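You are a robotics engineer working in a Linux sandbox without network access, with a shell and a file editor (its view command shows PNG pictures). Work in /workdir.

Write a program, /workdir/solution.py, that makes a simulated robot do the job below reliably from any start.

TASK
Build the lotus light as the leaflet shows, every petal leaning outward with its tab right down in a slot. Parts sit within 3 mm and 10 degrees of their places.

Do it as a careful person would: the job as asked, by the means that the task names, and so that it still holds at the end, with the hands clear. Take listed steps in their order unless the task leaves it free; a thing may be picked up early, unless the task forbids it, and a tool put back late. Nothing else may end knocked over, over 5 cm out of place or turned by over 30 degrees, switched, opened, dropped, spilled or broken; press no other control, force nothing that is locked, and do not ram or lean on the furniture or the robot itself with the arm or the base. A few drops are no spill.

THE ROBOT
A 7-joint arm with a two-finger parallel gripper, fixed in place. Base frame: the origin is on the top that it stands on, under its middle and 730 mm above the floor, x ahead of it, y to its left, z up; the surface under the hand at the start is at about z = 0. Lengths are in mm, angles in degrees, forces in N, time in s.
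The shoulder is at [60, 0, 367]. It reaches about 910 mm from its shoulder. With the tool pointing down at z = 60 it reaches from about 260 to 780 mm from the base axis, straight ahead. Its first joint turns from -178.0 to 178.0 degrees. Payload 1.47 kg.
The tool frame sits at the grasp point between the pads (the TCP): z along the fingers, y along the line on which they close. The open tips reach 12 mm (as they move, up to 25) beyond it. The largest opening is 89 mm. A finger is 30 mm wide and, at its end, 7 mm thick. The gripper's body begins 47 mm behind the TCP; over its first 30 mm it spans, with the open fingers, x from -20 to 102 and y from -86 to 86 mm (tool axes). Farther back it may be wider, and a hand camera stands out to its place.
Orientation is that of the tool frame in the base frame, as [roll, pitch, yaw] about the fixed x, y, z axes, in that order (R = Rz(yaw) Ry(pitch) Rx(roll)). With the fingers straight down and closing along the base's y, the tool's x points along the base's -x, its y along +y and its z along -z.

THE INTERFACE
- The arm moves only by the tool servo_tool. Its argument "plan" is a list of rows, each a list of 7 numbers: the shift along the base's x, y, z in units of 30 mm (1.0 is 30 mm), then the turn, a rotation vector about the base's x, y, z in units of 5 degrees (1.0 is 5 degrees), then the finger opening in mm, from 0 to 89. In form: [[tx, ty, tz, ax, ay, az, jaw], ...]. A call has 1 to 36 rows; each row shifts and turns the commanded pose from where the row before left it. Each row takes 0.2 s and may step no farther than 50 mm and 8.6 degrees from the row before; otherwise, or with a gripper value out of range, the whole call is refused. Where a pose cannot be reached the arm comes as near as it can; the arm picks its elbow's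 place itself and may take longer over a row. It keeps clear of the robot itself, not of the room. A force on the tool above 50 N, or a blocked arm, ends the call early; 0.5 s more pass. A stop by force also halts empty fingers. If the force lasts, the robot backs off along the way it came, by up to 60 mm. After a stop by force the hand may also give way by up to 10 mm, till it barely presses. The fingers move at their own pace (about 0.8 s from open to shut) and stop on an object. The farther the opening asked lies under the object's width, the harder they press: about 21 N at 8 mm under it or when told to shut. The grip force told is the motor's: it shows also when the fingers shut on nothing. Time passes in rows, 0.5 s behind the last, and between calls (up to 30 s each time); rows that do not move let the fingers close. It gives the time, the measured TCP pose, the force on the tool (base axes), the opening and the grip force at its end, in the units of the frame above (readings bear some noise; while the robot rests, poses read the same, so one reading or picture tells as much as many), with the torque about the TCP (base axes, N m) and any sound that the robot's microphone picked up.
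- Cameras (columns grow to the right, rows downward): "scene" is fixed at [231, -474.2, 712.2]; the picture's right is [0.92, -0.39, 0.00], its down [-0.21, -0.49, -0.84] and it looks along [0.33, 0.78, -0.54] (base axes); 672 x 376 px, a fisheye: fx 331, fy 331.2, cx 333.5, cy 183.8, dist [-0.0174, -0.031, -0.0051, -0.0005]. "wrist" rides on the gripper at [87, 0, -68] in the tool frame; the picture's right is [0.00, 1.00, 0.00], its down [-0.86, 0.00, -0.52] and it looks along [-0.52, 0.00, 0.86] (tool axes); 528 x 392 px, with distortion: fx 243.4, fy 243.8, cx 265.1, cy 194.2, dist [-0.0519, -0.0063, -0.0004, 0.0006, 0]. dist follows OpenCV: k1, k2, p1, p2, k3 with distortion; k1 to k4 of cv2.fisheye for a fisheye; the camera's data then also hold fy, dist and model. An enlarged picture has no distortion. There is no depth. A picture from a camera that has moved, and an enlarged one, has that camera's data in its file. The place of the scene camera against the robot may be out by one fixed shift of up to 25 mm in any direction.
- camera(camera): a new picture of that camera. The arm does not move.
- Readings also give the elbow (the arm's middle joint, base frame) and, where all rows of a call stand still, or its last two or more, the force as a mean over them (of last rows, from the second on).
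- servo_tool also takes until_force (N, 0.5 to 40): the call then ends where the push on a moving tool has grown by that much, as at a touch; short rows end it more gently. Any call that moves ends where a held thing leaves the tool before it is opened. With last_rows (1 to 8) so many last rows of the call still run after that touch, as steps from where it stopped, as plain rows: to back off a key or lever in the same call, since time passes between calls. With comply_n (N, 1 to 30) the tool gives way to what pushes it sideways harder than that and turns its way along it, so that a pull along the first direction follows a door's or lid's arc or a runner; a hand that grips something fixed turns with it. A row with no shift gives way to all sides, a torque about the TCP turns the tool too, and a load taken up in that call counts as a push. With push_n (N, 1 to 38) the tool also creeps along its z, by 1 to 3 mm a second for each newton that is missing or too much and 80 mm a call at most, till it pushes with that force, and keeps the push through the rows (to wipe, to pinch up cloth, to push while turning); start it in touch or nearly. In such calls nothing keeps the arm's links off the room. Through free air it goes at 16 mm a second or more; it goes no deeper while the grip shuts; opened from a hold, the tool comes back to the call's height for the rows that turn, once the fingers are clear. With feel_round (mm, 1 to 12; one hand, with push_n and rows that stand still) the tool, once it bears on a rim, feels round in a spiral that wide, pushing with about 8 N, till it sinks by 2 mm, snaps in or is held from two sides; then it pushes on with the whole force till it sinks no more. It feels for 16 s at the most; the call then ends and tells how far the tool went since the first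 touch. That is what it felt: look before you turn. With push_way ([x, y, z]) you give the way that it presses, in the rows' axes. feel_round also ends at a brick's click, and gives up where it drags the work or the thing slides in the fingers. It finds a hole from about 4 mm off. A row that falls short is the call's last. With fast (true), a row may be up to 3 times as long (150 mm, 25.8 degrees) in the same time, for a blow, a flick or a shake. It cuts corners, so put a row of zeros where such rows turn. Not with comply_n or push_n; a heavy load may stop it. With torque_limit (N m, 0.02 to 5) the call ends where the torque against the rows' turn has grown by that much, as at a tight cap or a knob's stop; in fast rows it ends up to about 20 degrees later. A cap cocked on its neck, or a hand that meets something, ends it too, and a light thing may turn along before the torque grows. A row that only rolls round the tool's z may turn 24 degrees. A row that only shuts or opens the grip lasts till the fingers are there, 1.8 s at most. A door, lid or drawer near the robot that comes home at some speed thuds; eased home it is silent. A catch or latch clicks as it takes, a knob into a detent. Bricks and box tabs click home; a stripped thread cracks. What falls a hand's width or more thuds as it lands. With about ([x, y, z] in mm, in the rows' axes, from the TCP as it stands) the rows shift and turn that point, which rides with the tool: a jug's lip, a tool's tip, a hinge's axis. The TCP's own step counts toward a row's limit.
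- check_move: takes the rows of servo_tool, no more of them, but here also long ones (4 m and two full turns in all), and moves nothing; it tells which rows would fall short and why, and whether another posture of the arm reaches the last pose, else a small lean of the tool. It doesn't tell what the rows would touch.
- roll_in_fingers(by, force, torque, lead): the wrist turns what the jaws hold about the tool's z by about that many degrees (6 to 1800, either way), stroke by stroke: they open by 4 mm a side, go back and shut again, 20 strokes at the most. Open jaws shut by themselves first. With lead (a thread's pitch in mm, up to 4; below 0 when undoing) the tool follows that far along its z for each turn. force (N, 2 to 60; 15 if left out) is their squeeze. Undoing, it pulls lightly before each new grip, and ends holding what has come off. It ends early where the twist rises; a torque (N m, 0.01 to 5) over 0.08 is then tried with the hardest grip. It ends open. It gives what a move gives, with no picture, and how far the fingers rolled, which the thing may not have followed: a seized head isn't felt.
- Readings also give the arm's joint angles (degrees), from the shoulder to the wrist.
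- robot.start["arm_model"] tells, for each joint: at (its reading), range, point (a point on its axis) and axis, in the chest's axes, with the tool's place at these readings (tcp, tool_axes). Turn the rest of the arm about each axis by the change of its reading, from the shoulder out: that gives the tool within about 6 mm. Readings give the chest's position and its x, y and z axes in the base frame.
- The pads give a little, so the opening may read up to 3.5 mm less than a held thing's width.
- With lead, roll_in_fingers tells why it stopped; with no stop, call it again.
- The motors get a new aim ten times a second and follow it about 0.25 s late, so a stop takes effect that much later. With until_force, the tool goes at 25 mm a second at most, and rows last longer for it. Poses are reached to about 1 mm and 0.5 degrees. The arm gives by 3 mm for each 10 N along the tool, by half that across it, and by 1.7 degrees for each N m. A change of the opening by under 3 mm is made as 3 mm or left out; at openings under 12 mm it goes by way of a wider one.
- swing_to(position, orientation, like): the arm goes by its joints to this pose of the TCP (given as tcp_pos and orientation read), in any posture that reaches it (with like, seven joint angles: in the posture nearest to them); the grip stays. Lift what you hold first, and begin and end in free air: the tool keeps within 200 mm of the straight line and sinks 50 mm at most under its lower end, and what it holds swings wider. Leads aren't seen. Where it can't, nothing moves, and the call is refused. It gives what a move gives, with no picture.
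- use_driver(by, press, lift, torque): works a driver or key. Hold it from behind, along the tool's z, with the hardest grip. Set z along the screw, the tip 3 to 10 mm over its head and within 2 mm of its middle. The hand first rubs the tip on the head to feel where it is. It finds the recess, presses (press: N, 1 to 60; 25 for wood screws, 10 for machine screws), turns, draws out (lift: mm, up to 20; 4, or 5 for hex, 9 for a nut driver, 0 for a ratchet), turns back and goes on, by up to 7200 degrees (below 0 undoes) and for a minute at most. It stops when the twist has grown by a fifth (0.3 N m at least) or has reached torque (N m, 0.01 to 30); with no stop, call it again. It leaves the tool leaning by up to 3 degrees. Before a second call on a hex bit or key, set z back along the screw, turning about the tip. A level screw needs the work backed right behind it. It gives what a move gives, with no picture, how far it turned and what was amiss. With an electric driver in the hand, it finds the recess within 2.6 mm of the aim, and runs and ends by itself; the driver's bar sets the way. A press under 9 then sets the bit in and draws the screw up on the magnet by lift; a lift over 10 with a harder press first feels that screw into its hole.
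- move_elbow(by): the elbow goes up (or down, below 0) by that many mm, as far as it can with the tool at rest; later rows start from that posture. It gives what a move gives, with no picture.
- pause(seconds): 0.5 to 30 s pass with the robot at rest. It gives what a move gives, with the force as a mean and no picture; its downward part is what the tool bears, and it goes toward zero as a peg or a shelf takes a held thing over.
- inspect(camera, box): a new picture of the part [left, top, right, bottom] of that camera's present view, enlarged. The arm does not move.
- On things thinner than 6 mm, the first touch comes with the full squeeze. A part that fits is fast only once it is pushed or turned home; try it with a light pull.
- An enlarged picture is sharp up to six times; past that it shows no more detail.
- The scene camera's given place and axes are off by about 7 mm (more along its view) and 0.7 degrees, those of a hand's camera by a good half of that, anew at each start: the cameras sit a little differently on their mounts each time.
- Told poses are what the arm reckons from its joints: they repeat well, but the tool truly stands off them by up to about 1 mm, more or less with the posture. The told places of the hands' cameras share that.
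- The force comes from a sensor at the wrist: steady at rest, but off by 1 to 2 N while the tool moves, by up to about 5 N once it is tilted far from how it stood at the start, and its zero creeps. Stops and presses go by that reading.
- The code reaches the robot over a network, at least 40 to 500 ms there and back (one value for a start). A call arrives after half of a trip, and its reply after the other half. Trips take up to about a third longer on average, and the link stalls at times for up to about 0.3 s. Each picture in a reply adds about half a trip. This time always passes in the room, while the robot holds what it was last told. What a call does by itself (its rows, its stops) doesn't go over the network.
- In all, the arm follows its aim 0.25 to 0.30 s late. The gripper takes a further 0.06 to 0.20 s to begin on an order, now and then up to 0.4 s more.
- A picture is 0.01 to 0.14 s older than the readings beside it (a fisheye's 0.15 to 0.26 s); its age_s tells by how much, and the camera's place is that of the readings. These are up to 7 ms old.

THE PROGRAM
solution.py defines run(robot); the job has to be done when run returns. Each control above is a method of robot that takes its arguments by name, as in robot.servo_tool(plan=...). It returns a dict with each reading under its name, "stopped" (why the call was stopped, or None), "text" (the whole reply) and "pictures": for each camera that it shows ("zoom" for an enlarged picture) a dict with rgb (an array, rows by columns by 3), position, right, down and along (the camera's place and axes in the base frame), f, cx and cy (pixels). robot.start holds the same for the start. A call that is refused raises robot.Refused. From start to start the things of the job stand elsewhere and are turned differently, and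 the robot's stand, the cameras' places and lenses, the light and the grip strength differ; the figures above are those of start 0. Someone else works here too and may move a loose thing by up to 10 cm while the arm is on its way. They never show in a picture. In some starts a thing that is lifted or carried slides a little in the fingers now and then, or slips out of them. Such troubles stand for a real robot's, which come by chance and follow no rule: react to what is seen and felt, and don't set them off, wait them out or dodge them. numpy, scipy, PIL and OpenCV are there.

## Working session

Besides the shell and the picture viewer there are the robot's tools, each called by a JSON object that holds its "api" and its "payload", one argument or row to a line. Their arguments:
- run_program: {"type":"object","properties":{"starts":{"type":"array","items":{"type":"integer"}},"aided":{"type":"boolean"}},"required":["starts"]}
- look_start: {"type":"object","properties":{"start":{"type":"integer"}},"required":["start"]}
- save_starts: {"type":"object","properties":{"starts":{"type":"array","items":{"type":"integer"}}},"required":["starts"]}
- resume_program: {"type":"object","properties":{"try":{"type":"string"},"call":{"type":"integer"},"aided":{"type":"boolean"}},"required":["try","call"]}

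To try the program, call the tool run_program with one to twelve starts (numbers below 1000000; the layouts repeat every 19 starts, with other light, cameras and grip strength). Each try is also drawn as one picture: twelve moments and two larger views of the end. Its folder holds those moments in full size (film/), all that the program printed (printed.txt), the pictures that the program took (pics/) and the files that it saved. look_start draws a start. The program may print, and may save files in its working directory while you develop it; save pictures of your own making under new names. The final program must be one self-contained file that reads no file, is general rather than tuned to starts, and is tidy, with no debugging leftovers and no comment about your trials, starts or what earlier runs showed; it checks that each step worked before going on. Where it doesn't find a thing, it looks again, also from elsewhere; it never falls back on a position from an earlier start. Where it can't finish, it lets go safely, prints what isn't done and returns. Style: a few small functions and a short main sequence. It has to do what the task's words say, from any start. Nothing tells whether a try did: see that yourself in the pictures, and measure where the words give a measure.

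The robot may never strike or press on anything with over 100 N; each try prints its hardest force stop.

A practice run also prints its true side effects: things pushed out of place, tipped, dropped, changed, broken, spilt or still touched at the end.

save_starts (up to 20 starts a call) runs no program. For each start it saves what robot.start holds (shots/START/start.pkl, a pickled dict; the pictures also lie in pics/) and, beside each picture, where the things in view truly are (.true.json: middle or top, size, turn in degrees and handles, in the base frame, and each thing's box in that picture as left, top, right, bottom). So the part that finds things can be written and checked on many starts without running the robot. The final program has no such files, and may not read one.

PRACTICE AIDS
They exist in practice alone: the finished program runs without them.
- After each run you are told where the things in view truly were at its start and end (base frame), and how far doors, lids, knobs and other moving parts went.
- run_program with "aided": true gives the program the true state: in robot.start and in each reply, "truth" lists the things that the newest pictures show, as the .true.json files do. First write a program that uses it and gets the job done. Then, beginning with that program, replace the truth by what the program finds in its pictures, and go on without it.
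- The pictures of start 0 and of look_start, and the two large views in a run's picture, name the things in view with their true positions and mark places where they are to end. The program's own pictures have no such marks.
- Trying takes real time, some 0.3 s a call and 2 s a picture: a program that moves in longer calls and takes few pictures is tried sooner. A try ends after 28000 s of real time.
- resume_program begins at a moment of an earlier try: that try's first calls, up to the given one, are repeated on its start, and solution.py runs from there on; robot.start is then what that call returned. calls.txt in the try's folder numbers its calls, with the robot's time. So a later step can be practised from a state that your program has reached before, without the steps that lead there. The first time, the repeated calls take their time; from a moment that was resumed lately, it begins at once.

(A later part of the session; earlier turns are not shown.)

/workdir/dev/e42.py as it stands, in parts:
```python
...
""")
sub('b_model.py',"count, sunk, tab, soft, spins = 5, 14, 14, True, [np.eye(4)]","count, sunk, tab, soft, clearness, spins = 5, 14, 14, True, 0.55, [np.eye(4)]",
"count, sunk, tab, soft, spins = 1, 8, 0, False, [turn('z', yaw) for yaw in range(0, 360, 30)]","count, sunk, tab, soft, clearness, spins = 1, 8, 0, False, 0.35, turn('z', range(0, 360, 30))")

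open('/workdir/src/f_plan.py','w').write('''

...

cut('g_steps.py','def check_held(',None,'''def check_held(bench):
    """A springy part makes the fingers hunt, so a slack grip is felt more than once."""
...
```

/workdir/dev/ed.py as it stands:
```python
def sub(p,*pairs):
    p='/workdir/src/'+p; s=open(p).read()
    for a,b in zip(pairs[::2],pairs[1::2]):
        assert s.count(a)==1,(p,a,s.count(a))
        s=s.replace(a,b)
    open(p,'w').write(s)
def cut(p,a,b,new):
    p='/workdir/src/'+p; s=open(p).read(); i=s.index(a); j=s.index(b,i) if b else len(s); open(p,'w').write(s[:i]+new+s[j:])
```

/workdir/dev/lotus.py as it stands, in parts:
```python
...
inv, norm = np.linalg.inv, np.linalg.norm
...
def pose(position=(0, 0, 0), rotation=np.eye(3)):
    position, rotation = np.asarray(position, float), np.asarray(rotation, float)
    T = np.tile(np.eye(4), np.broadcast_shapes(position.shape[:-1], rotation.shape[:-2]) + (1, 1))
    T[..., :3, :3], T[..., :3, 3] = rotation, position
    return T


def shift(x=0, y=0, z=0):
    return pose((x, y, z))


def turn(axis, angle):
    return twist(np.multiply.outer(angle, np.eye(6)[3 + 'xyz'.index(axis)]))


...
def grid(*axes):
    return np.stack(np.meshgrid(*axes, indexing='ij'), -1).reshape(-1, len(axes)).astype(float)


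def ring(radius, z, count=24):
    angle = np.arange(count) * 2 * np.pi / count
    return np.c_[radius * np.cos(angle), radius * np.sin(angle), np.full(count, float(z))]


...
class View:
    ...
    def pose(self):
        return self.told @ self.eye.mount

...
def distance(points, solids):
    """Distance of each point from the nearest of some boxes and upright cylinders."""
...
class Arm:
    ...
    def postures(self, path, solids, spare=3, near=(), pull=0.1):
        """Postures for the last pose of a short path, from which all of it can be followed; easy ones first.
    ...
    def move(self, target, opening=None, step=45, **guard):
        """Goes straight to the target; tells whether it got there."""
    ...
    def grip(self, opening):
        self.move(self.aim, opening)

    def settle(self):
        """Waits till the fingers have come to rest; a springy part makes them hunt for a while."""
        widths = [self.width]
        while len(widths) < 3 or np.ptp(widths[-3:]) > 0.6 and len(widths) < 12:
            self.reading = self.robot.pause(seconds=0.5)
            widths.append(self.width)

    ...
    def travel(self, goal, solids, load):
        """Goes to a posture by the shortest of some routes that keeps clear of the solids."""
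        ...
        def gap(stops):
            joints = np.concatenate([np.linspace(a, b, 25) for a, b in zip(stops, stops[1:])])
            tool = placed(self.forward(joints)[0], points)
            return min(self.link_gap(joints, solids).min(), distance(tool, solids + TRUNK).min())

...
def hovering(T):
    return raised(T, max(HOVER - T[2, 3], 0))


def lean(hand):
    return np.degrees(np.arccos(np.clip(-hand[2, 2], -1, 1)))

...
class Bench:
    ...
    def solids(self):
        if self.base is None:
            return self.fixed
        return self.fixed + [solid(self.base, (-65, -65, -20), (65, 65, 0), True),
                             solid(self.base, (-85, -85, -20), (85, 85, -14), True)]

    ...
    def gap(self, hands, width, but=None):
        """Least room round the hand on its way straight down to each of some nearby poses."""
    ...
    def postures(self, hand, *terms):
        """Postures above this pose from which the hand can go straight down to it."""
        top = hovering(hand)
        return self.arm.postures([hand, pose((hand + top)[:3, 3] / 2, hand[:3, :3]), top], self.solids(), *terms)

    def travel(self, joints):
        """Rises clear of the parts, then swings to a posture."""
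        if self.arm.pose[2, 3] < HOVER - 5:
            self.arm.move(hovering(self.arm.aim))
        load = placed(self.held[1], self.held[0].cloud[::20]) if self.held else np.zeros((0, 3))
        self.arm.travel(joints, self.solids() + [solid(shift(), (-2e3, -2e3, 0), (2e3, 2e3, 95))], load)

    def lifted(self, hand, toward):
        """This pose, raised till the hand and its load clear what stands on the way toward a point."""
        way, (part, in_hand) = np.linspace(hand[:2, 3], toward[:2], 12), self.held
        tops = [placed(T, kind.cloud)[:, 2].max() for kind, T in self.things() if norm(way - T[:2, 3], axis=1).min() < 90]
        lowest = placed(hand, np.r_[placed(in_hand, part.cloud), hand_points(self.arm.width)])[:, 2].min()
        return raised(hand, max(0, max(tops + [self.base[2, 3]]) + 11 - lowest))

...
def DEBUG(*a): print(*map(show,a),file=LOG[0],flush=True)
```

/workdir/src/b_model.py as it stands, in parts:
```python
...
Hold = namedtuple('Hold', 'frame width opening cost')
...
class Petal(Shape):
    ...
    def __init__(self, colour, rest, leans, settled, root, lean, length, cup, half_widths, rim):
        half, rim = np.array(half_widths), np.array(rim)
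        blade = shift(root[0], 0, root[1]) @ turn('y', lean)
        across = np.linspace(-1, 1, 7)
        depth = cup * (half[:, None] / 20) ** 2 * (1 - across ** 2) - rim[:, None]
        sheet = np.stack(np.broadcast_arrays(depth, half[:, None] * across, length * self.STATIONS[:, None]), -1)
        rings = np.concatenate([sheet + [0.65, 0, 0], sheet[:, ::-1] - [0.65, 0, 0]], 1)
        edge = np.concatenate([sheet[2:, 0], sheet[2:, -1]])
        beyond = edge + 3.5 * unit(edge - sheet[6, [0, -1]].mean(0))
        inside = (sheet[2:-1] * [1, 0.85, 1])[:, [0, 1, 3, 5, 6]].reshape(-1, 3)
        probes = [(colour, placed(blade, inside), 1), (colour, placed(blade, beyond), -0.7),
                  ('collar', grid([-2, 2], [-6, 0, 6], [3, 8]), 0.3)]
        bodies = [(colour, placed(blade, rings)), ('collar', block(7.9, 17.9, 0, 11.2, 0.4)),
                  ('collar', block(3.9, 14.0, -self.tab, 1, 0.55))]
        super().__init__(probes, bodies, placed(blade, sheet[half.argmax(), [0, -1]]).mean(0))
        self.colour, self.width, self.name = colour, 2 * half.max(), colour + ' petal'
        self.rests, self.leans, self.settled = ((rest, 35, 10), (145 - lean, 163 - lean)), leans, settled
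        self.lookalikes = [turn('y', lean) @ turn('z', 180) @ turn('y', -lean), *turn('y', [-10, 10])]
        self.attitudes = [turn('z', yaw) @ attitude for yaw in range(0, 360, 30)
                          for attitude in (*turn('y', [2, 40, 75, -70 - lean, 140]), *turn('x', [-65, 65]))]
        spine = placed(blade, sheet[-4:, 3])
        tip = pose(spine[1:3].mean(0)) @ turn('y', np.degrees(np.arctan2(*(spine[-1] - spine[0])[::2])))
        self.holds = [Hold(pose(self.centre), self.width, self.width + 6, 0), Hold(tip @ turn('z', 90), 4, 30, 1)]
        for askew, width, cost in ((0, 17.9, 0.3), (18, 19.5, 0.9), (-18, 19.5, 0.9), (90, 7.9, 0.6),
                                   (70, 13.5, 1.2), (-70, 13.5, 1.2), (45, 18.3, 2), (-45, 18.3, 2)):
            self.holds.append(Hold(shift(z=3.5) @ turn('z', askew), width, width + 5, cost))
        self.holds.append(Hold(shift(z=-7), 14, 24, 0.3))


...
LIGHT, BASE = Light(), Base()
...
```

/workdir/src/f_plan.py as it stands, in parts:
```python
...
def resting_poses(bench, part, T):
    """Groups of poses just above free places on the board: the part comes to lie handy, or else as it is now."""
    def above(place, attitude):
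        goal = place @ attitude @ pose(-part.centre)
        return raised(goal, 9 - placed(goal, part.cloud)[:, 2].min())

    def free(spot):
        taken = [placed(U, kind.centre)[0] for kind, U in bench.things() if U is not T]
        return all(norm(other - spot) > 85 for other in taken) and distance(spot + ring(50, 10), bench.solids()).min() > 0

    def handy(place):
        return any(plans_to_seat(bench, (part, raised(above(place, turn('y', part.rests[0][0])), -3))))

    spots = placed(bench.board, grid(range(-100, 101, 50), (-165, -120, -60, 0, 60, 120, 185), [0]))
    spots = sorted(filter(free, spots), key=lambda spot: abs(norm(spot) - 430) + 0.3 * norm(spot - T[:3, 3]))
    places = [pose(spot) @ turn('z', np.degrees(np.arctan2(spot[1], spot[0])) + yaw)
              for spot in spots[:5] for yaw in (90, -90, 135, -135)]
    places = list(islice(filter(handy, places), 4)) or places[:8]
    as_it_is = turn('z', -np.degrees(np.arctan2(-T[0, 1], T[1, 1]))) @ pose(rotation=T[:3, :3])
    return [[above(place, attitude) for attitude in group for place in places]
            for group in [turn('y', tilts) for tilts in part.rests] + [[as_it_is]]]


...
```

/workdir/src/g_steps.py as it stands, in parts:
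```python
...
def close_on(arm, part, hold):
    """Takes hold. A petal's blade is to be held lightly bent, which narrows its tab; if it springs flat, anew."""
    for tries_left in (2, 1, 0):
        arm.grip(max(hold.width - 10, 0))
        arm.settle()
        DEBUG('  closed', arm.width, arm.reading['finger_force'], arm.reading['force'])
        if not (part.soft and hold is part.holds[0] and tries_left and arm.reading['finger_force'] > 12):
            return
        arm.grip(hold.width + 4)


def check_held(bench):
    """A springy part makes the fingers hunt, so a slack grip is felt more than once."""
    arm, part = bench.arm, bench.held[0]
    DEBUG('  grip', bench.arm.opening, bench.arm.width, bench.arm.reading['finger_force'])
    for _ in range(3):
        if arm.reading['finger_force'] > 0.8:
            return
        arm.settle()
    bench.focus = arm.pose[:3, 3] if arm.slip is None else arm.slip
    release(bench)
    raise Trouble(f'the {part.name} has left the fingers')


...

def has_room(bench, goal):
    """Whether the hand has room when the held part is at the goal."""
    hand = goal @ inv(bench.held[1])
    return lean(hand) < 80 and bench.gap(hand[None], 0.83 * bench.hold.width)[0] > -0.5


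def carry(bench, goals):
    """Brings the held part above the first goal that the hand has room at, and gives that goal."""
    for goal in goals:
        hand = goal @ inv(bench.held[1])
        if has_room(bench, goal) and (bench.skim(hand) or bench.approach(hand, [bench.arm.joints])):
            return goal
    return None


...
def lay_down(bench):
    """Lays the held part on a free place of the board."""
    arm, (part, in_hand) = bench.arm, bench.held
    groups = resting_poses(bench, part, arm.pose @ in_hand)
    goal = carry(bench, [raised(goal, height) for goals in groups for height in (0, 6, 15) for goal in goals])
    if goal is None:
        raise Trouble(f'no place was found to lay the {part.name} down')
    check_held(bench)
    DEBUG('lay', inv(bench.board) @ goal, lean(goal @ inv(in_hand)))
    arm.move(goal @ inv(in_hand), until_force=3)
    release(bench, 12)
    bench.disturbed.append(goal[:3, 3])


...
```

```bash
cd /workdir && grep -h EXP runs/019_start9/log.txt | cut -c1-170; grep -l "EXP" runs/*/log.txt
```

```text
EXP pink petal 8 46.0/17.8/fz4.7 49.2/1.6/fz-0.1 49.2/2.0/fz-0.4 49.2/2.2/fz-0.5 49.2/1.3/fz1.1 [1.46 0.58 6.26]<[-0.1 -4.7  0. ] 0.70
EXP pink petal 8 48.8/5.5/fz0.4 52.8/9.8/fz0.5 49.2/1.9/fz-0.5 49.2/2.0/fz-0.4 49.2/1.8/fz2.1 [1.76 0.04 4.4 ]<[-0.2 -6.2  0.2] 0.69
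EXP pink petal 8 49.2/1.8/fz-0.2! 49.2/1.3/fz-0.1 49.2/1.5/fz-0.5 49.2/2.1/fz-0.7 49.2/1.7/fz0.1 [1.44 0.4  5.82]<[-0.2 -4.8  0.8] 0.68
EXP pink petal 12 49.2/11.5/fz3.8 55.5/27.9/fz-0.2 55.5/28.0/fz-0.3 55.5/27.8/fz-0.4 55.5/28.0/fz0.5 [1.35 0.21 6.25]<[-0.  -4.1 -0.5] 0.65
EXP pink petal 12 52.0/0.0/fz-0.2 46.0/3.6/fz1.3 46.0/3.3/fz-0.7 46.0/3.4/fz-0.6 46.0/3.5/fz1.1 [-1.22  0.6   7.64]<[-1.  -0.1 -0.8] 0.73
EXP pink petal 12 47.6/5.9/fz2.9 55.2/27.8/fz-0.1 55.5/27.8/fz-1.1 55.5/27.8/fz0.0 55.5/27.6/fz1.6 [1.31 0.08 5.23]<[ 0.3 -4.9 -0.7] 0.64
EXP pink petal 18 54.0/28.6/fz2.6 55.5/28.3/fz-0.1 55.5/27.8/fz-0.8 55.5/28.3/fz-0.5 55.5/27.8/fz1.7 [1.22 1.04 5.47]<[-0.3 -4.7  0.4] 0.62
EXP pink petal 18 40.8/5.8/fz5.2 43.2/14.6/fz6.1 41.2/6.8/fz-0.2 41.2/7.1/fz-0.1 41.2/7.3/fz5.2 [-1.12  0.59  6.11]<[ 0.1  0.2 -0.3] 0.69
EXP pink petal 18 42.0/6.8/fz6.4 40.8/7.4/fz6.7 40.8/6.7/fz-0.3 40.8/7.0/fz-0.3 41.2/8.7/fz8.4 [-0.98 -0.77  3.54]<[ 0.1 -0.8 -1.1] 0.66
EXP pink petal slow12 42.0/17.0/fz5.5 46.0/3.7/fz1.8 45.6/3.5/fz-0.2 45.6/3.5/fz0.0 45.6/3.9/fz3.8 [-1.08 -0.13  3.42]<[-0.2 -0.9 -0.1] 0.69
EXP pink petal slow12 48.4/10.6/fz2.0 55.5/28.2/fz0.1 55.5/27.7/fz-0.7 55.5/27.8/fz0.1 55.5/28.4/fz3.8 [-1.08  0.11  6.83]<[-0.1  0.2 -0.4] 0.66
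EXP pink petal slow12 42.4/19.2/fz4.3 51.1/8.5/fz0.8 41.6/16.3/fz2.3 54.0/0.0/fz0.1 50.4/18.9/fz11.7 [0.42 0.18 6.14]<[ 0.1 -1.9 -0.5] 0.25
EXP pink petal 25 37.2/17.4/fz8.5 35.6/14.6/fz7.5 36.0/17.3/fz3.7 36.0/16.1/fz2.3 49.6/28.3/fz17.6 [-1.55 -0.18  3.97]<[-0.1 -1.6 -0.6] 0.47
EXP pink petal 25 37.6/13.5/fz7.6 35.6/14.7/fz7.6 35.6/14.7/fz2.8 35.6/14.5/fz3.2 48.0/28.8/fz17.6 [-0.69  0.38  1.53]<[-0.  -0.1 -0.3] 0.57
EXP pink petal 25 37.6/13.0/fz7.1 35.6/14.7/fz7.0 35.6/14.9/fz0.3 35.6/14.8/fz0.7 46.8/28.3/fz14.5 [-0.39 -0.71  1.37]<[-0.3 -0.9 -0.5] 0.58
EXP white petal 8 35.6/3.4/fz-0.1! 35.6/2.2/fz0.0 35.6/3.2/fz0.1 35.6/2.5/fz0.2 35.6/2.6/fz1.6 [-1.1   0.04  6.55]<[-0.4  1.  -0.4] 0.68
EXP white petal 8 35.6/3.0/fz1.1 35.6/2.3/fz1.3 35.6/2.8/fz-0.4 35.6/2.2/fz0.1 35.6/3.2/fz1.4 [ 1.09 -0.43  7.08]<[ 0.1 -4.  -0.6] 0.63
EXP white petal 8 35.6/3.1/fz1.5 35.6/3.0/fz2.1 35.6/2.4/fz-0.3 35.6/2.5/fz0.0 36.9/4.7/fz2.2 [-1.04 -0.05  6.23]<[-0.5  1.4 -0.4] 0.68
EXP white petal 12 32.5/5.6/fz1.2 32.5/5.4/fz1.6 32.5/4.6/fz-0.3 32.5/5.5/fz0.0 32.5/5.0/fz1.0 [-0.04 -0.1   6.35]<[-0.9 -0.9 -0.7] 0.68
EXP white petal 12 31.6/4.4/fz2.0 32.5/5.2/fz2.6 32.0/5.0/fz0.0 32.5/4.4/fz0.1 32.5/5.1/fz1.6 [0.99 0.26 6.47]<[ 0.  -4.3 -0.6] 0.59
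EXP white petal 12 28.1/19.4/fz0.4 33.5/8.1/fz0.6 32.0/5.5/fz0.0 32.0/5.4/fz-0.1 32.0/5.7/fz0.9 [ 1.24 -0.05  6.43]<[-0.3 -4.2 -0.7] 0.62
EXP white petal 18 28.4/9.7/fz1.8 27.6/11.3/fz0.4 27.6/11.3/fz-0.2 27.6/11.3/fz-0.3 27.6/11.2/fz-0.2 [ 1.25 -0.09  6.27]<[ 0.2 -4.7 -0.2] 0.54
EXP white petal 18 27.6/9.7/fz2.4 28.1/10.9/fz2.3 27.6/11.0/fz-0.5 27.6/11.0/fz-0.4 27.6/11.2/fz2.4 [-2.08  0.25  7.2 ]<[-0.4  1.9 -0.4] 0.58
EXP white petal 18 28.1/10.0/fz2.1 27.6/11.6/fz3.0 27.6/11.8/fz-0.2 27.6/10.9/fz-0.5 27.6/11.4/fz1.9 [-2.37 -0.76  6.81]<[ 0.2  1.8 -0.9] 0.50
EXP white petal slow12 33.5/10.4/fz0.2 32.5/5.4/fz-0.3 32.5/4.7/fz-0.3 32.5/4.5/fz0.0 32.5/4.9/fz0.8 [ 0.91 -0.06  7.12]<[ 0.2 -4.  -0.4] 0.62
EXP white petal slow12 30.4/14.3/fz3.0 40.0/0.0/fz0.0 32.8/7.8/fz-0.4! 31.6/5.7/fz-0.1 38.4/21.2/fz11.8 [-1.64 -0.21  1.07]<[-0.1 -0.3 -0.1] 0.64
EXP white petal slow12 28.1/19.9/fz1.5 32.0/3.5/fz-0.4 31.6/6.9/fz2.3 32.5/5.6/fz2.7 32.5/4.8/fz4.7 [2.31 0.27 0.65]<[-0.2 -8.5  0.1] 0.47
EXP white petal 25 25.2/18.8/fz1.6 24.4/24.3/fz2.6 24.4/24.6/fz-2.1 24.4/25.0/fz-1.0 24.4/25.2/fz6.7 [ 2.1  -0.89  3.99]<[ 0.5 -6.  -2.1] 0.35
EXP white petal 25 25.2/20.0/fz2.9 24.4/25.5/fz4.1 24.4/25.6/fz-0.9 24.4/24.8/fz-0.7 24.4/25.6/fz8.4 [2.72 0.32 1.35]<[ 0.3 -7.5  0.2] 0.42
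EXP white petal 25 25.6/20.6/fz2.9 24.8/24.9/fz2.4 24.8/26.0/fz0.0 24.8/25.1/fz0.0 24.8/25.4/fz11.8 [ 2.3   0.38 -0.12]<[ 0.1 -7.8  0.6] 0.42
runs/019_start9/log.txt
runs/020_start9/log.txt
runs/021_start9/log.txt
runs/022_start9/log.txt
```

```bash
cd /workdir/dev && cat > e43.py <<'E'
from ed import *
sub('b_model.py',"self.holds = [Hold(pose(self.centre), self.width, self.width + 6, 0), Hold(tip @ turn('z', 90), 4, 30, 1)]",
"self.holds = [Hold(pose(self.centre), self.width, self.width + 6, 1.5), Hold(tip @ turn('z', 90), 4, 30, 1)]")
sub('f_plan.py',
"""        return all(norm(other - spot) > 85 for other in taken) and distance(spot + ring(50, 10), bench.solids()).min() > 0
""","""        return (all(norm(other - spot) > 85 for other in taken) and norm(spot - bench.base[:3, 3]) > 170
                and distance(spot + ring(50, 10), bench.solids()).min() > 0)
""",
"grid(range(-100, 101, 50), (-165, -120, -60, 0, 60, 120, 185), [0])","grid(range(-110, 111, 55), (-275, -220, -165, -110, 110, 165, 195, 250, 305), [0])")
cut('g_steps.py','    for tries_left in (2, 1, 0):','def check_held(','''    for attempt, squeeze in enumerate((10, 8, 8)):
        if attempt:
            arm.grip(hold.width + 4)
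        arm.grip(max(hold.width - squeeze, 0))
        arm.settle()
        DEBUG('  closed', arm.width, arm.reading['finger_force'], arm.reading['force'])
        if not part.soft or hold is not part.holds[0] or arm.reading['finger_force'] < 12:
            return


''')
sub('g_steps.py','''def has_room(bench, goal):
    """Whether the hand has room when the held part is at the goal."""
    hand = goal @ inv(bench.held[1])
    return lean(hand) < 80 and bench.gap(hand[None], 0.83 * bench.hold.width)[0] > -0.5


def carry(bench, goals):''','''def has_room(bench, goal, wider=0):
    """Whether the hand has room to hold its part at the goal, and to open there by so much more."""
    hand, width = goal @ inv(bench.held[1]), 0.83 * bench.hold.width
    return lean(hand) < 80 and all(bench.gap(hand[None], width + more)[0] > -0.5 for more in {0, wider})


def carry(bench, goals, wider=0):''',
"if has_room(bench, goal) and (bench.skim","if has_room(bench, goal, wider) and (bench.skim",
"for height in (0, 6, 15) for goal in goals])","for height in (0, 6, 15) for goal in goals], 25)")
E
python e43.py; cat > z_drop.py <<'E'

# dev harness: lets go of parts on the way, as a slip would
_rng=np.random.default_rng(None); _left={}
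def _drop(b):
    a=b.arm; o=a.opening; DEBUG('DROP',b.held[0].name,inv(b.board)@a.pose)
    a.robot.servo_tool(plan=[[0,0,0,0,0,0,min(89,a.width+14)]]); a.robot.pause(seconds=1.5)
    a.reading=a.robot.servo_tool(plan=[[0,0,0,0,0,0,o]]*3); a.reading=a.robot.pause(seconds=1); a.slip=a.pose[:3,3]; _left[b.held[0].name]-=1
_carry=carry
def carry(b,goals,wider=0):
    n=b.held[0].name; _left.setdefault(n,DROPS[n])
    if goals and not wider and _left[n]>0 and _rng.random()<PDROP[n]:
        hand=goals[0]@inv(b.held[1]); f=_rng.uniform(0.1,1.0)
        if b.held[0] is LIGHT:
            T=b.lifted(b.arm.aim,hand[:3,3]); b.arm.move(T); b.arm.move(shift(*(f*(hand-T)[:2,3]))@T,step=25); _drop(b)
        else:
            P=b.postures(hand,3,[b.arm.joints],0.4)
            if P:
                b.arm.move(hovering(b.arm.aim)); q=b.arm.joints+f*(P[0]-b.arm.joints)
                with suppress(Trouble): b.travel(q); _drop(b)
    return _carry(b,goals,wider)
DROPS={'tea light':2,'pink petal':3,'white petal':3}; PDROP={'tea light':1,'pink petal':.5,'white petal':.5}
E
./build.sh z_drop.py; python -c "import lotus"
```

```text
(no output)
```

{"api": "run_program", "payload": {
  "starts": [12,13,16,17]
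}}

```text
start 12: the program ran to its end; ended at 1920 s after 1260 calls; force stops 0; side effects: none; picture: runs/033_start12/film.png
truly, at the start (base frame, mm): electric tea light middle [441.0, 116.0, 25.0], turned -45.0 degrees; pink lotus petal middle [-16.0, 333.0, 40.0], turned -45.0 degrees; pink lotus petal middle [44.0, 422.0, 22.0], turned 117.0 degrees; pink lotus petal middle [139.0, 477.0, 12.0], turned -131.0 degrees; pink lotus petal middle [93.0, 287.0, 40.0], turned -45.0 degrees; pink lotus petal middle [157.0, 351.0, 40.0], turned -45.0 degrees; white lotus petal middle [469.0, -153.0, 45.0], turned -45.0 degrees; white lotus petal middle [533.0, -89.0, 45.0], turned -45.0 degrees; white lotus petal middle [691.0, 56.0, 4.0], turned 31.0 degrees; white lotus petal middle [431.0, -50.0, 45.0], turned -45.0 degrees; white lotus petal middle [494.0, 13.0, 45.0], turned -45.0 degrees; lotus leaflet middle [487.0, 346.0, 133.0], turned -45.0 degrees; lotus project board middle [300.0, 158.0, 11.0], turned -45.0 degrees; lotus base middle [275.0, 134.0, 16.0], turned -45.0 degrees
truly, at the end (base frame, mm): electric tea light middle [276.0, 137.0, 37.0], turned -58.0 degrees; pink lotus petal middle [206.0, 167.0, 44.0], turned 156.0 degrees; pink lotus petal middle [349.0, 153.0, 44.0], turned 12.0 degrees; pink lotus petal middle [348.0, 296.0, 8.0], turned -143.0 degrees; pink lotus petal middle [314.0, 72.0, 44.0], turned -60.0 degrees; pink lotus petal middle [283.0, 212.0, 44.0], turned 84.0 degrees; white lotus petal middle [470.0, -153.0, 45.0], turned -45.0 degrees; white lotus petal middle [533.0, -89.0, 45.0], turned -45.0 degrees; white lotus petal middle [691.0, 56.0, 4.0], turned 31.0 degrees; white lotus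 petal middle [431.0, -50.0, 45.0], turned -45.0 degrees; white lotus petal middle [494.0, 13.0, 45.0], turned -45.0 degrees; lotus leaflet middle [487.0, 346.0, 133.0], turned -45.0 degrees; lotus project board middle [300.0, 159.0, 11.0], turned -45.0 degrees; lotus base middle [275.0, 137.0, 16.0], turned -42.0 degrees
Looking again: the tea light has left the fingers.
solution.py:1343: UserWarning: Gimbal lock detected. Setting third angle to zero since it is not possible to uniquely determine all angles.
  DEBUG('lay', inv(bench.board) @ goal, lean(goal @ inv(in_hand)))
Looking again: the tea light has left the fingers.
Looking again: the pink petal has left the fingers.
Looking again: the pink petal has left the fingers.
Looking again: the pink petal has left the fingers.
Looking again: the pink petal has left the fingers.
Looking again: the pink petal has left the fingers.
Looking again: the pink petal has left the fingers.
Looking again: the pink petal has left the fingers.
Looking again: the pink petal has left the fingers.
Looking again: the pink petal has left the fingers.
Looking again: the pink petal has left the fingers.
Looking again: the pink petal has left the fingers.
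Looking again: the pink petal has left the fingers.
Looking again: the pink petal has left the fingers.
Looking again: the pink petal has left the fingers.
Looking again: the pink petal has left the fingers.
Looking again: the pink petal has left the fingers.
Looking again: the pink petal has left the fingers.
Looking again: the pink petal has left the fingers.
Looking again: the pink petal has left the fingers.
Not in place: pink petal, white petal, white petal, white petal, white petal, white petal.

start 13: the program ran to its end; ended at 2583 s after 1227 calls; force stops 0; side effects: none; picture: runs/033_start13/film.png
truly, at the start (base frame, mm): electric tea light middle [425.0, -230.0, 25.0], turned -65.0 degrees; pink lotus petal middle [224.0, 197.0, 40.0], turned -90.0 degrees; pink lotus petal middle [314.0, 197.0, 40.0], turned -90.0 degrees; pink lotus petal middle [446.0, 196.0, 18.0], turned 135.0 degrees; pink lotus petal middle [269.0, 87.0, 40.0], turned -90.0 degrees; pink lotus petal middle [359.0, 87.0, 40.0], turned -90.0 degrees; white lotus petal middle [224.0, -490.0, 45.0], turned -90.0 degrees; white lotus petal middle [314.0, -490.0, 45.0], turned -90.0 degrees; white lotus petal middle [404.0, -490.0, 45.0], turned -90.0 degrees; white lotus petal middle [269.0, -390.0, 45.0], turned -90.0 degrees; white lotus petal middle [359.0, -390.0, 45.0], turned -90.0 degrees; lotus leaflet middle [597.0, -137.0, 133.0], turned -92.0 degrees; lotus project board middle [324.0, -150.0, 11.0], turned -90.0 degrees; lotus base middle [289.0, -150.0, 16.0], turned -90.0 degrees
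truly, at the end (base frame, mm): electric tea light middle [290.0, -153.0, 37.0], turned -71.0 degrees; pink lotus petal middle [353.0, -195.0, 44.0], turned -35.0 degrees; pink lotus petal middle [269.0, -225.0, 44.0], turned -107.0 degrees; pink lotus petal middle [265.0, -81.0, 44.0], turned 109.0 degrees; pink lotus petal middle [351.0, -106.0, 44.0], turned 37.0 degrees; pink lotus petal middle [214.0, -154.0, 44.0], turned -179.0 degrees; white lotus petal middle [372.0, -70.0, 12.0], turned 129.0 degrees; white lotus petal middle [303.0, -112.0, 49.0], turned 73.0 degrees; white lotus petal middle [333.0, -151.0, 49.0], turned 1.0 degrees; white lotus petal middle [256.0, -178.0, 49.0], turned -143.0 degrees; white lotus petal middle [305.0, -193.0, 49.0], turned -71.0 degrees; lotus base middle [290.0, -152.0, 16.0], turned -89.0 degrees; lotus leaflet middle [602.0, -138.0, 133.0], turned -91.0 degrees; lotus project board middle [324.0, -150.0, 11.0], turned -90.0 degrees
Looking again: the tea light has left the fingers.
Looking again: the tea light has left the fingers.
Looking again: the pink petal has left the fingers.
Looking again: the pink petal has left the fingers.
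solution.py:1391: UserWarning: Gimbal lock detected. Setting third angle to zero since it is not possible to uniquely determine all angles.
  DEBUG('PICK', plan.thing[0].name, inv(bench.board) @ plan.thing[1], 'hold', [h is plan.hold for h in plan.thing[0].holds].index(True), inv(plan.grasp) @ plan.hold.frame @ DOWN, 'lean', lean(plan.thing[1] @ plan.grasp), time.process_time())
Looking again: the pink petal has left the fingers.
Looking again: the pink petal has slid in the fingers.
Looking again: the white petal has left the fingers.
Looking again: the white petal could not be made out in the fingers.
Looking again: the white petal could not be made out in the fingers.
Looking again: the white petal could not be made out in the fingers.
Looking again: the white petal has left the fingers.
Looking again: the white petal has left the fingers.
Looking again: no way was found to take hold of a white petal.
Looking again: no way was found to take hold of a white petal.
Looking again: no way was found to take hold of a white petal.
Looking again: no way was found to take hold of a white petal.
Looking again: no way was found to take hold of a white petal.
Looking again: no way was found to take hold of a white petal.
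Looking again: no way was found to take hold of a white petal.
Looking again: no way was found to take hold of a white petal.
Looking again: no way was found to take hold of a white petal.
Looking again: no way was found to take hold of a white petal.
Looking again: no way was found to take hold of a white petal.
Looking again: no way was found to take hold of a white petal.
Looking again: no way was found to take hold of a white petal.
Looking again: no way was found to take hold of a white petal.
Looking again: no way was found to take hold of a white petal.
Not in place: white petal.

start 16: the program ran to its end; ended at 1914 s after 1347 calls; force stops 0; side effects: none; picture: runs/033_start16/film.png
truly, at the start (base frame, mm): electric tea light middle [450.0, -67.0, 25.0], turned -7.0 degrees; pink lotus petal middle [224.0, 347.0, 40.0], turned -90.0 degrees; pink lotus petal middle [321.0, 326.0, 18.0], turned 85.0 degrees; pink lotus petal middle [404.0, 347.0, 40.0], turned -90.0 degrees; pink lotus petal middle [269.0, 237.0, 40.0], turned -90.0 degrees; pink lotus petal middle [359.0, 237.0, 40.0], turned -90.0 degrees; white lotus petal middle [140.0, -318.0, 6.0], turned 168.0 degrees; white lotus petal middle [314.0, -340.0, 45.0], turned -90.0 degrees; white lotus petal middle [404.0, -340.0, 45.0], turned -90.0 degrees; white lotus petal middle [269.0, -240.0, 45.0], turned -90.0 degrees; white lotus petal middle [359.0, -240.0, 45.0], turned -90.0 degrees; lotus leaflet middle [601.0, 5.0, 133.0], turned -89.0 degrees; lotus project board middle [324.0, 0.0, 11.0], turned -90.0 degrees; lotus base middle [289.0, 0.0, 16.0], turned -90.0 degrees
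truly, at the end (base frame, mm): electric tea light middle [288.0, 7.0, 37.0], turned -38.0 degrees; pink lotus petal middle [351.0, -36.0, 44.0], turned -34.0 degrees; pink lotus petal middle [262.0, 78.0, 44.0], turned 110.0 degrees; pink lotus petal middle [212.0, 4.0, 44.0], turned -178.0 degrees; pink lotus petal middle [267.0, -67.0, 44.0], turned -106.0 degrees; pink lotus petal middle [348.0, 53.0, 44.0], turned 38.0 degrees; white lotus petal middle [300.0, 48.0, 49.0], turned 74.0 degrees; white lotus petal middle [331.0, 8.0, 49.0], turned 2.0 degrees; white lotus petal middle [252.0, 31.0, 49.0], turned 146.0 degrees; white lotus petal middle [254.0, -20.0, 49.0], turned -142.0 degrees; white lotus petal middle [302.0, -34.0, 49.0], turned -70.0 degrees; lotus base middle [288.0, 6.0, 16.0], turned -88.0 degrees; lotus project board middle [324.0, 0.0, 11.0], turned -90.0 degrees; lotus leaflet middle [601.0, 5.0, 133.0], turned -89.0 degrees
Looking again: the tea light has left the fingers.
Looking again: the tea light has left the fingers.
Looking again: the pink petal has left the fingers.
Looking again: the pink petal has left the fingers.
Looking again: the pink petal has left the fingers.
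Looking again: the pink petal has left the fingers.
Looking again: the pink petal has slid in the fingers.
Looking again: the pink petal has slid in the fingers.
Looking again: the pink petal did not go into its seat.
Looking again: the pink petal has slid in the fingers.
Looking again: the white petal could not be brought over its seat.
Looking again: the white petal has left the fingers.
Looking again: the white petal has left the fingers.
Looking again: the white petal has left the fingers.
Looking again: the white petal could not be brought over its seat.
The lotus light is built.

start 17: the program ran to its end; ended at 1423 s after 981 calls; force stops 0; side effects: none; picture: runs/033_start17/film.png
truly, at the start (base frame, mm): electric tea light middle [406.0, -157.0, 25.0], turned -91.0 degrees; pink lotus petal middle [224.0, 247.0, 40.0], turned -90.0 degrees; pink lotus petal middle [310.0, 241.0, 21.0], turned 60.0 degrees; pink lotus petal middle [450.0, 283.0, 14.0], turned -155.0 degrees; pink lotus petal middle [269.0, 137.0, 40.0], turned -90.0 degrees; pink lotus petal middle [359.0, 137.0, 40.0], turned -90.0 degrees; white lotus petal middle [224.0, -440.0, 45.0], turned -90.0 degrees; white lotus petal middle [314.0, -440.0, 45.0], turned -90.0 degrees; white lotus petal middle [404.0, -440.0, 45.0], turned -90.0 degrees; white lotus petal middle [269.0, -340.0, 45.0], turned -90.0 degrees; white lotus petal middle [359.0, -340.0, 45.0], turned -90.0 degrees; lotus base middle [289.0, -100.0, 16.0], turned -90.0 degrees; lotus project board middle [324.0, -100.0, 11.0], turned -90.0 degrees
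truly, at the end (base frame, mm): electric tea light middle [289.0, -100.0, 37.0], turned -139.0 degrees; pink lotus petal middle [349.0, -145.0, 44.0], turned -37.0 degrees; pink lotus petal middle [310.0, 241.0, 21.0], turned 60.0 degrees; pink lotus petal middle [265.0, -28.0, 44.0], turned 107.0 degrees; pink lotus petal middle [350.0, -56.0, 44.0], turned 35.0 degrees; pink lotus petal middle [264.0, -172.0, 44.0], turned -109.0 degrees; white lotus petal middle [224.0, -440.0, 45.0], turned -90.0 degrees; white lotus petal middle [314.0, -440.0, 45.0], turned -90.0 degrees; white lotus petal middle [404.0, -440.0, 45.0], turned -90.0 degrees; white lotus petal middle [269.0, -340.0, 45.0], turned -90.0 degrees; white lotus petal middle [359.0, -340.0, 45.0], turned -90.0 degrees; lotus base middle [288.0, -100.0, 16.0], turned -91.0 degrees; lotus project board middle [324.0, -100.0, 11.0], turned -90.0 degrees
Looking again: the tea light has left the fingers.
Looking again: the tea light has left the fingers.
Looking again: the pink petal has left the fingers.
Looking again: the pink petal has left the fingers.
Looking again: the fingers met something on the way to the pink petal.
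Looking again: the fingers met something on the way to the pink petal.
Looking again: the fingers met something on the way to the pink petal.
Looking again: the fingers met something on the way to the pink petal.
Looking again: the fingers met something on the way to the pink petal.
Looking again: the fingers met something on the way to the pink petal.
Looking again: the fingers met something on the way to the pink petal.
Looking again: the fingers met something on the way to the pink petal.
Looking again: the pink petal has left the fingers.
Looking again: the fingers met something on the way to the pink petal.
Looking again: the fingers met something on the way to the pink petal.
Looking again: the fingers met something on the way to the pink petal.
Looking again: the fingers met something on the way to the pink petal.
Looking again: the fingers met something on the way to the pink petal.
Looking again: the fingers met something on the way to the pink petal.
Looking again: the fingers met something on the way to the pink petal.
Looking again: the fingers met something on the way to the pink petal.
Looking again: the fingers met something on the way to the pink petal.
Looking again: the fingers met something on the way to the pink petal.
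Looking again: the fingers met something on the way to the pink petal.
Looking again: the fingers met something on the way to the pink petal.
Looking again: the fingers met something on the way to the pink petal.
Looking again: the fingers met something on the way to the pink petal.
Looking again: the fingers met something on the way to the pink petal.
Looking again: the fingers met something on the way to the pink petal.
Not in place: pink petal, white petal, white petal, white petal, white petal, white petal.
```

```bash
cd /workdir && for s in 12 17; do echo == $s; grep -h "PICK\|^lay\|!!\|DROP" runs/033_start$s/log.txt | sed 's/  */ /g; s/Looking again: //; s/ petal//' | cut -c1-135 | awk 'NR<=42'; done
```

```text
== 12
PICK tea light [ 69.93 -129.76 6.3 ]<[-25.1 -0.5 -0.8] hold 0 [-5. -0. 18.06]<[-150. -0. 0.] lean 0.96 9.82
DROP tea light [ 9.41 -48.69 71.5 ]<[ 4.9 0.1 -179.9]
!! the tea light has left the fingers.
PICK tea light [ 42.06 -82.85 32.87]<[ -94.2 -43.9 -176.2] hold 0 [ 0. 0. 15.06]<[ 0. -40. 180.] lean 4.79 18.72
lay [ 61.46 -154.19 35.33]<[-131.3 -51.4 -171.8] 4.21
PICK tea light [ 60.88 -152.49 33.11]<[ 141.8 5.2 -136.9] hold 0 [-5. 0. 15.06]<[-90. 0. 140.] lean 6.04 35.13
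lay [ -9.45 -159.03 35.69]<[-125.9 3.5 -135.8] 5.61
PICK tea light [ -10.2 -157.73 32.58]<[103.1 36.1 150.6] hold 0 [-12. 0. 15.06]<[ 33.7 25.7 -163.9] lean 15.48 54.28
lay [ 10.14 -152.62 34. ]<[-129.3 90. 0. ] 65.29
PICK tea light [-104.72 -76.84 25.43]<[-32.3 62.3 92.7] hold 0 [-0. -0. 15.06]<[-59.4 54.5 -53.9] lean 21.39 65.83
lay [ -6.51 -172.96 20.57]<[50.7 40. 0. ] 33.75
PICK tea light [ -9.86 -177.71 6.23]<[-40.4 -0.4 -0.6] hold 0 [ 6. 0. 18.06]<[90. -0. 0.] lean 0.73 75.11
DROP tea light [ -9.73 -147.84 128.6 ]<[-130.3 -0.2 179.9]
!! the tea light has left the fingers.
PICK tea light [ -13.01 -154.98 6.37]<[ 6. 0. -1.2] hold 0 [ 0. 0. 18.06]<[30. 0. 0.] lean 1.18 83.68
PICK pink [-100.3 369.21 22.11]<[-89.4 1.1 0.3] hold 0 [-5. 0. 12.5]<[ 0. -5. 0.] lean 6.06 95.78
!! the pink has left the fingers.
PICK pink [ -1.97 339.83 18.74]<[71.3 33.4 -2.5] hold 0 [-8.5 0. 15.5]<[ 0. 15. 0.] lean 18.50 100.50
PICK pink [-100.32 369.44 22.09]<[-89.6 1.2 -0.1] hold 0 [-5. 0. 12.5]<[ 0. -5. 0.] lean 6.20 102.77
DROP pink [-65.63 318.84 189.8 ]<[ 60.2 -5.2 -177.8]
!! the pink has left the fingers.
PICK pink [-55.07 258.87 22.06]<[-89.8 0.7 -0.1] hold 0 [ 6. 0. 12.5]<[0. 5. 0.] lean 4.31 106.92
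DROP pink [ 23.14 79.64 184.1 ]<[-163.2 2.3 178.2]
!! the pink has left the fingers.
PICK pink [ 0.26 83.74 20. ]<[ 168.7 -43.4 -130.8] hold 4 [-12. -0. 20.49]<[ 0. -60. 180.] lean 18.09 116.83
lay [111.42 145.03 22.61]<[-127.6 -42.8 -130. ] 19.00
PICK pink [ 35.02 259.3 22.13]<[-89.6 1.6 0.2] hold 0 [-5. 0. 12.5]<[ 0. -5. 0.] lean 6.59 121.40
PICK pink [138.22 347.07 17.5 ]<[-175.6 47.5 -23.6] hold 3 [-12. 0. 20.49]<[-0. 60. -0.] lean 8.43 128.55
lay [102.36 229.32 19.09]<[-77.4 52. 0. ] 16.84
PICK pink [102.12 230.64 15.97]<[-76.7 51.1 -0.1] hold 0 [-8.5 0. 15.5]<[ 0. 20. 0.] lean 31.14 140.93
DROP pink [215.18 65.96 207.1 ]<[ -50.4 -10.9 -144.4]
!! the pink has left the fingers.
PICK pink [112.18 147.38 17.65]<[ -96.9 -38.1 -179.5] hold 10 [-0. 0. 18.97]<[ -0. -10. 180.] lean 28.11 159.07
lay [112.08 151.4 74.78]<[ -81.3 64.5 -180. ] 74.37
PICK pink [114.17 102.93 16.63]<[90.1 52.3 -6.4] hold 0 [-12. 0. 17.]<[0. 5. 0.] lean 47.56 163.86
PICK pink [-63.27 323.24 16.41]<[ 54.6 -55.7 -165.3] hold 10 [-12. 0. 15.97]<[ -0. -60. 180.] lean 8.94 168.89
lay [103.17 229.21 19.49]<[ -90.6 -55.5 -164.2] 9.58
PICK pink [104. 228.45 17.03]<[-77.7 -38.5 179.8] hold 10 [-0. 0. 18.97]<[ -0. -10. 180.] lean 28.46 181.55
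lay [112.97 181.56 74.78]<[ -77.5 64.5 -180. ] 74.70
PICK pink [124.89 127.28 15.95]<[103.3 51.4 -0.3] hold 0 [-12. 0. 15.5]<[ 0. 10. 0.] lean 41.37 188.05
PICK pink [158.23 57.05 23.26]<[ 157.9 -32.5 -170.1] hold 10 [-8.5 0. 21.97]<[180. -30. 180.] lean 8.81 200.05
!! the pink has left the fingers.
== 17
PICK tea light [ 82.07 -59.04 6.79]<[131. 2. 1.6] hold 0 [-5. -0. 18.06]<[-150. -0. 0.] lean 2.54 11.15
DROP tea light [ 54.87 -45.18 71.5 ]<[ 161. 0.8 -179.7]
!! the tea light has left the fingers.
PICK tea light [ 60.68 -48.47 6.53]<[115.7 1.7 0.3] hold 0 [ 6. -0. 18.06]<[180. -0. 0.] lean 1.70 14.21
DROP tea light [ 42.58 -42.81 71.8 ]<[ 115.7 0.2 -179.9]
!! the tea light has left the fingers.
PICK tea light [ 69.23 -45.2 25.71]<[-91.3 63.3 -90.2] hold 0 [-5. -0. 15.06]<[-106.7 58.5 70.6] lean 10.59 21.98
lay [109.86 115.47 15.16]<[-88.5 20. 0. ] 64.86
PICK tea light [110.33 114.68 6.91]<[160.8 0.9 1.6] hold 0 [ 0. -0. 18.06]<[-120. 0. 0.] lean 1.86 33.05
PICK pink [-100.55 368.66 22.59]<[-89.6 0.2 -0.3] hold 0 [-5. 0. 12.5]<[0. 0. 0.] lean 0.42 41.20
PICK pink [-55.55 259.59 23.22]<[-90. 1.5 -0.5] hold 0 [-5. 0. 12.5]<[ 0. -5. 0.] lean 6.53 43.35
DROP pink [ 14.87 106.68 193.5 ]<[-71.2 -0.7 178.5]
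!! the pink has left the fingers.
PICK pink [ 20.44 102.11 20.3 ]<[ -83.2 -41.7 -179.5] hold 10 [ 0. 0. 21.97]<[180. 0. 180.] lean 41.71 51.98
lay [110.32 96.24 74.78]<[ -88.7 64.5 -180. ] 64.67
PICK pink [ 35.44 257.04 22.25]<[-89.8 1.1 0.2] hold 0 [-5. 0. 12.5]<[ 0. -10. 0.] lean 11.14 54.35
DROP pink [ 34.65 74.03 185.7 ]<[-166. -10.4 -178.2]
!! the pink has left the fingers.
PICK pink [32.93 71.95 18.22]<[ 177. -53.7 -155.4] hold 10 [-5. 0. 20.47]<[180. 0. 180.] lean 57.47 61.65
!! the fingers met something on the way to the pink.
PICK pink [32.88 71.03 18.16]<[ 177.1 -53.8 -155.6] hold 10 [-5. 0. 21.97]<[180. 0. 180.] lean 57.50 67.73
!! the fingers met something on the way to the pink.
PICK pink [32.9 70.06 18.62]<[ 177.1 -53.7 -155.5] hold 10 [-5. 0. 20.47]<[180. 0. 180.] lean 57.40 73.74
!! the fingers met something on the way to the pink.
PICK pink [32.86 68.94 18.6 ]<[ 176.9 -53.8 -155.3] hold 10 [-5. 0. 20.47]<[180. 0. 180.] lean 57.59 80.12
!! the fingers met something on the way to the pink.
PICK pink [33.06 68.76 18.55]<[ 177.2 -53.8 -155.5] hold 10 [-5. 0. 20.47]<[180. 0. 180.] lean 57.46 86.52
!! the fingers met something on the way to the pink.
PICK pink [32.94 67.71 18.32]<[ 177.1 -53.7 -155.5] hold 10 [-5. 0. 21.97]<[180. 0. 180.] lean 57.45 92.87
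!! the fingers met something on the way to the pink.
PICK pink [32.8 67. 18.22]<[ 177.2 -53.7 -155.4] hold 10 [-5. 0. 20.47]<[180. 0. 180.] lean 57.42 99.11
lay [118.01 176.19 74.78]<[ 54.4 64.5 180. ] 64.68
PICK pink [146.83 393.11 13.42]<[-154.2 33.7 -30.5] hold 3 [-12. -0. 21.99]<[-0. 50. 0.] lean 15.19 108.02
lay [125.48 273.43 19.09]<[116.1 52. -0. ] 14.12
PICK pink [-28.74 305.58 19.35]<[59.3 35.7 -1.1] hold 0 [-12. 0. 12.5]<[0. 5. 0.] lean 30.70 116.79
!! the fingers met something on the way to the pink.
PICK pink [108.55 35.13 16.37]<[88.5 51. -0. ] hold 0 [-12. 0. 15.5]<[ 0. 15. 0.] lean 35.96 119.35
PICK pink [147.4 214.74 17.07]<[-129.5 51. -0.2] hold 0 [-8.5 0. 15.5]<[ 0. 20. 0.] lean 31.00 121.69
PICK pink [-28.26 306.31 18.99]<[60.2 35.5 -0.2] hold 0 [-12. 0. 12.5]<[ 0. 15. 0.] lean 20.53 124.07
!! the fingers met something on the way to the pink.
PICK pink [124.62 272.39 16.11]<[118.2 51.5 -0.6] hold 0 [-12. 0. 15.5]<[ 0. 10. 0.] lean 41.46 126.84
DROP pink [127.81 248.62 250.7 ]<[ -63.4 -44.4 -177.6]
```

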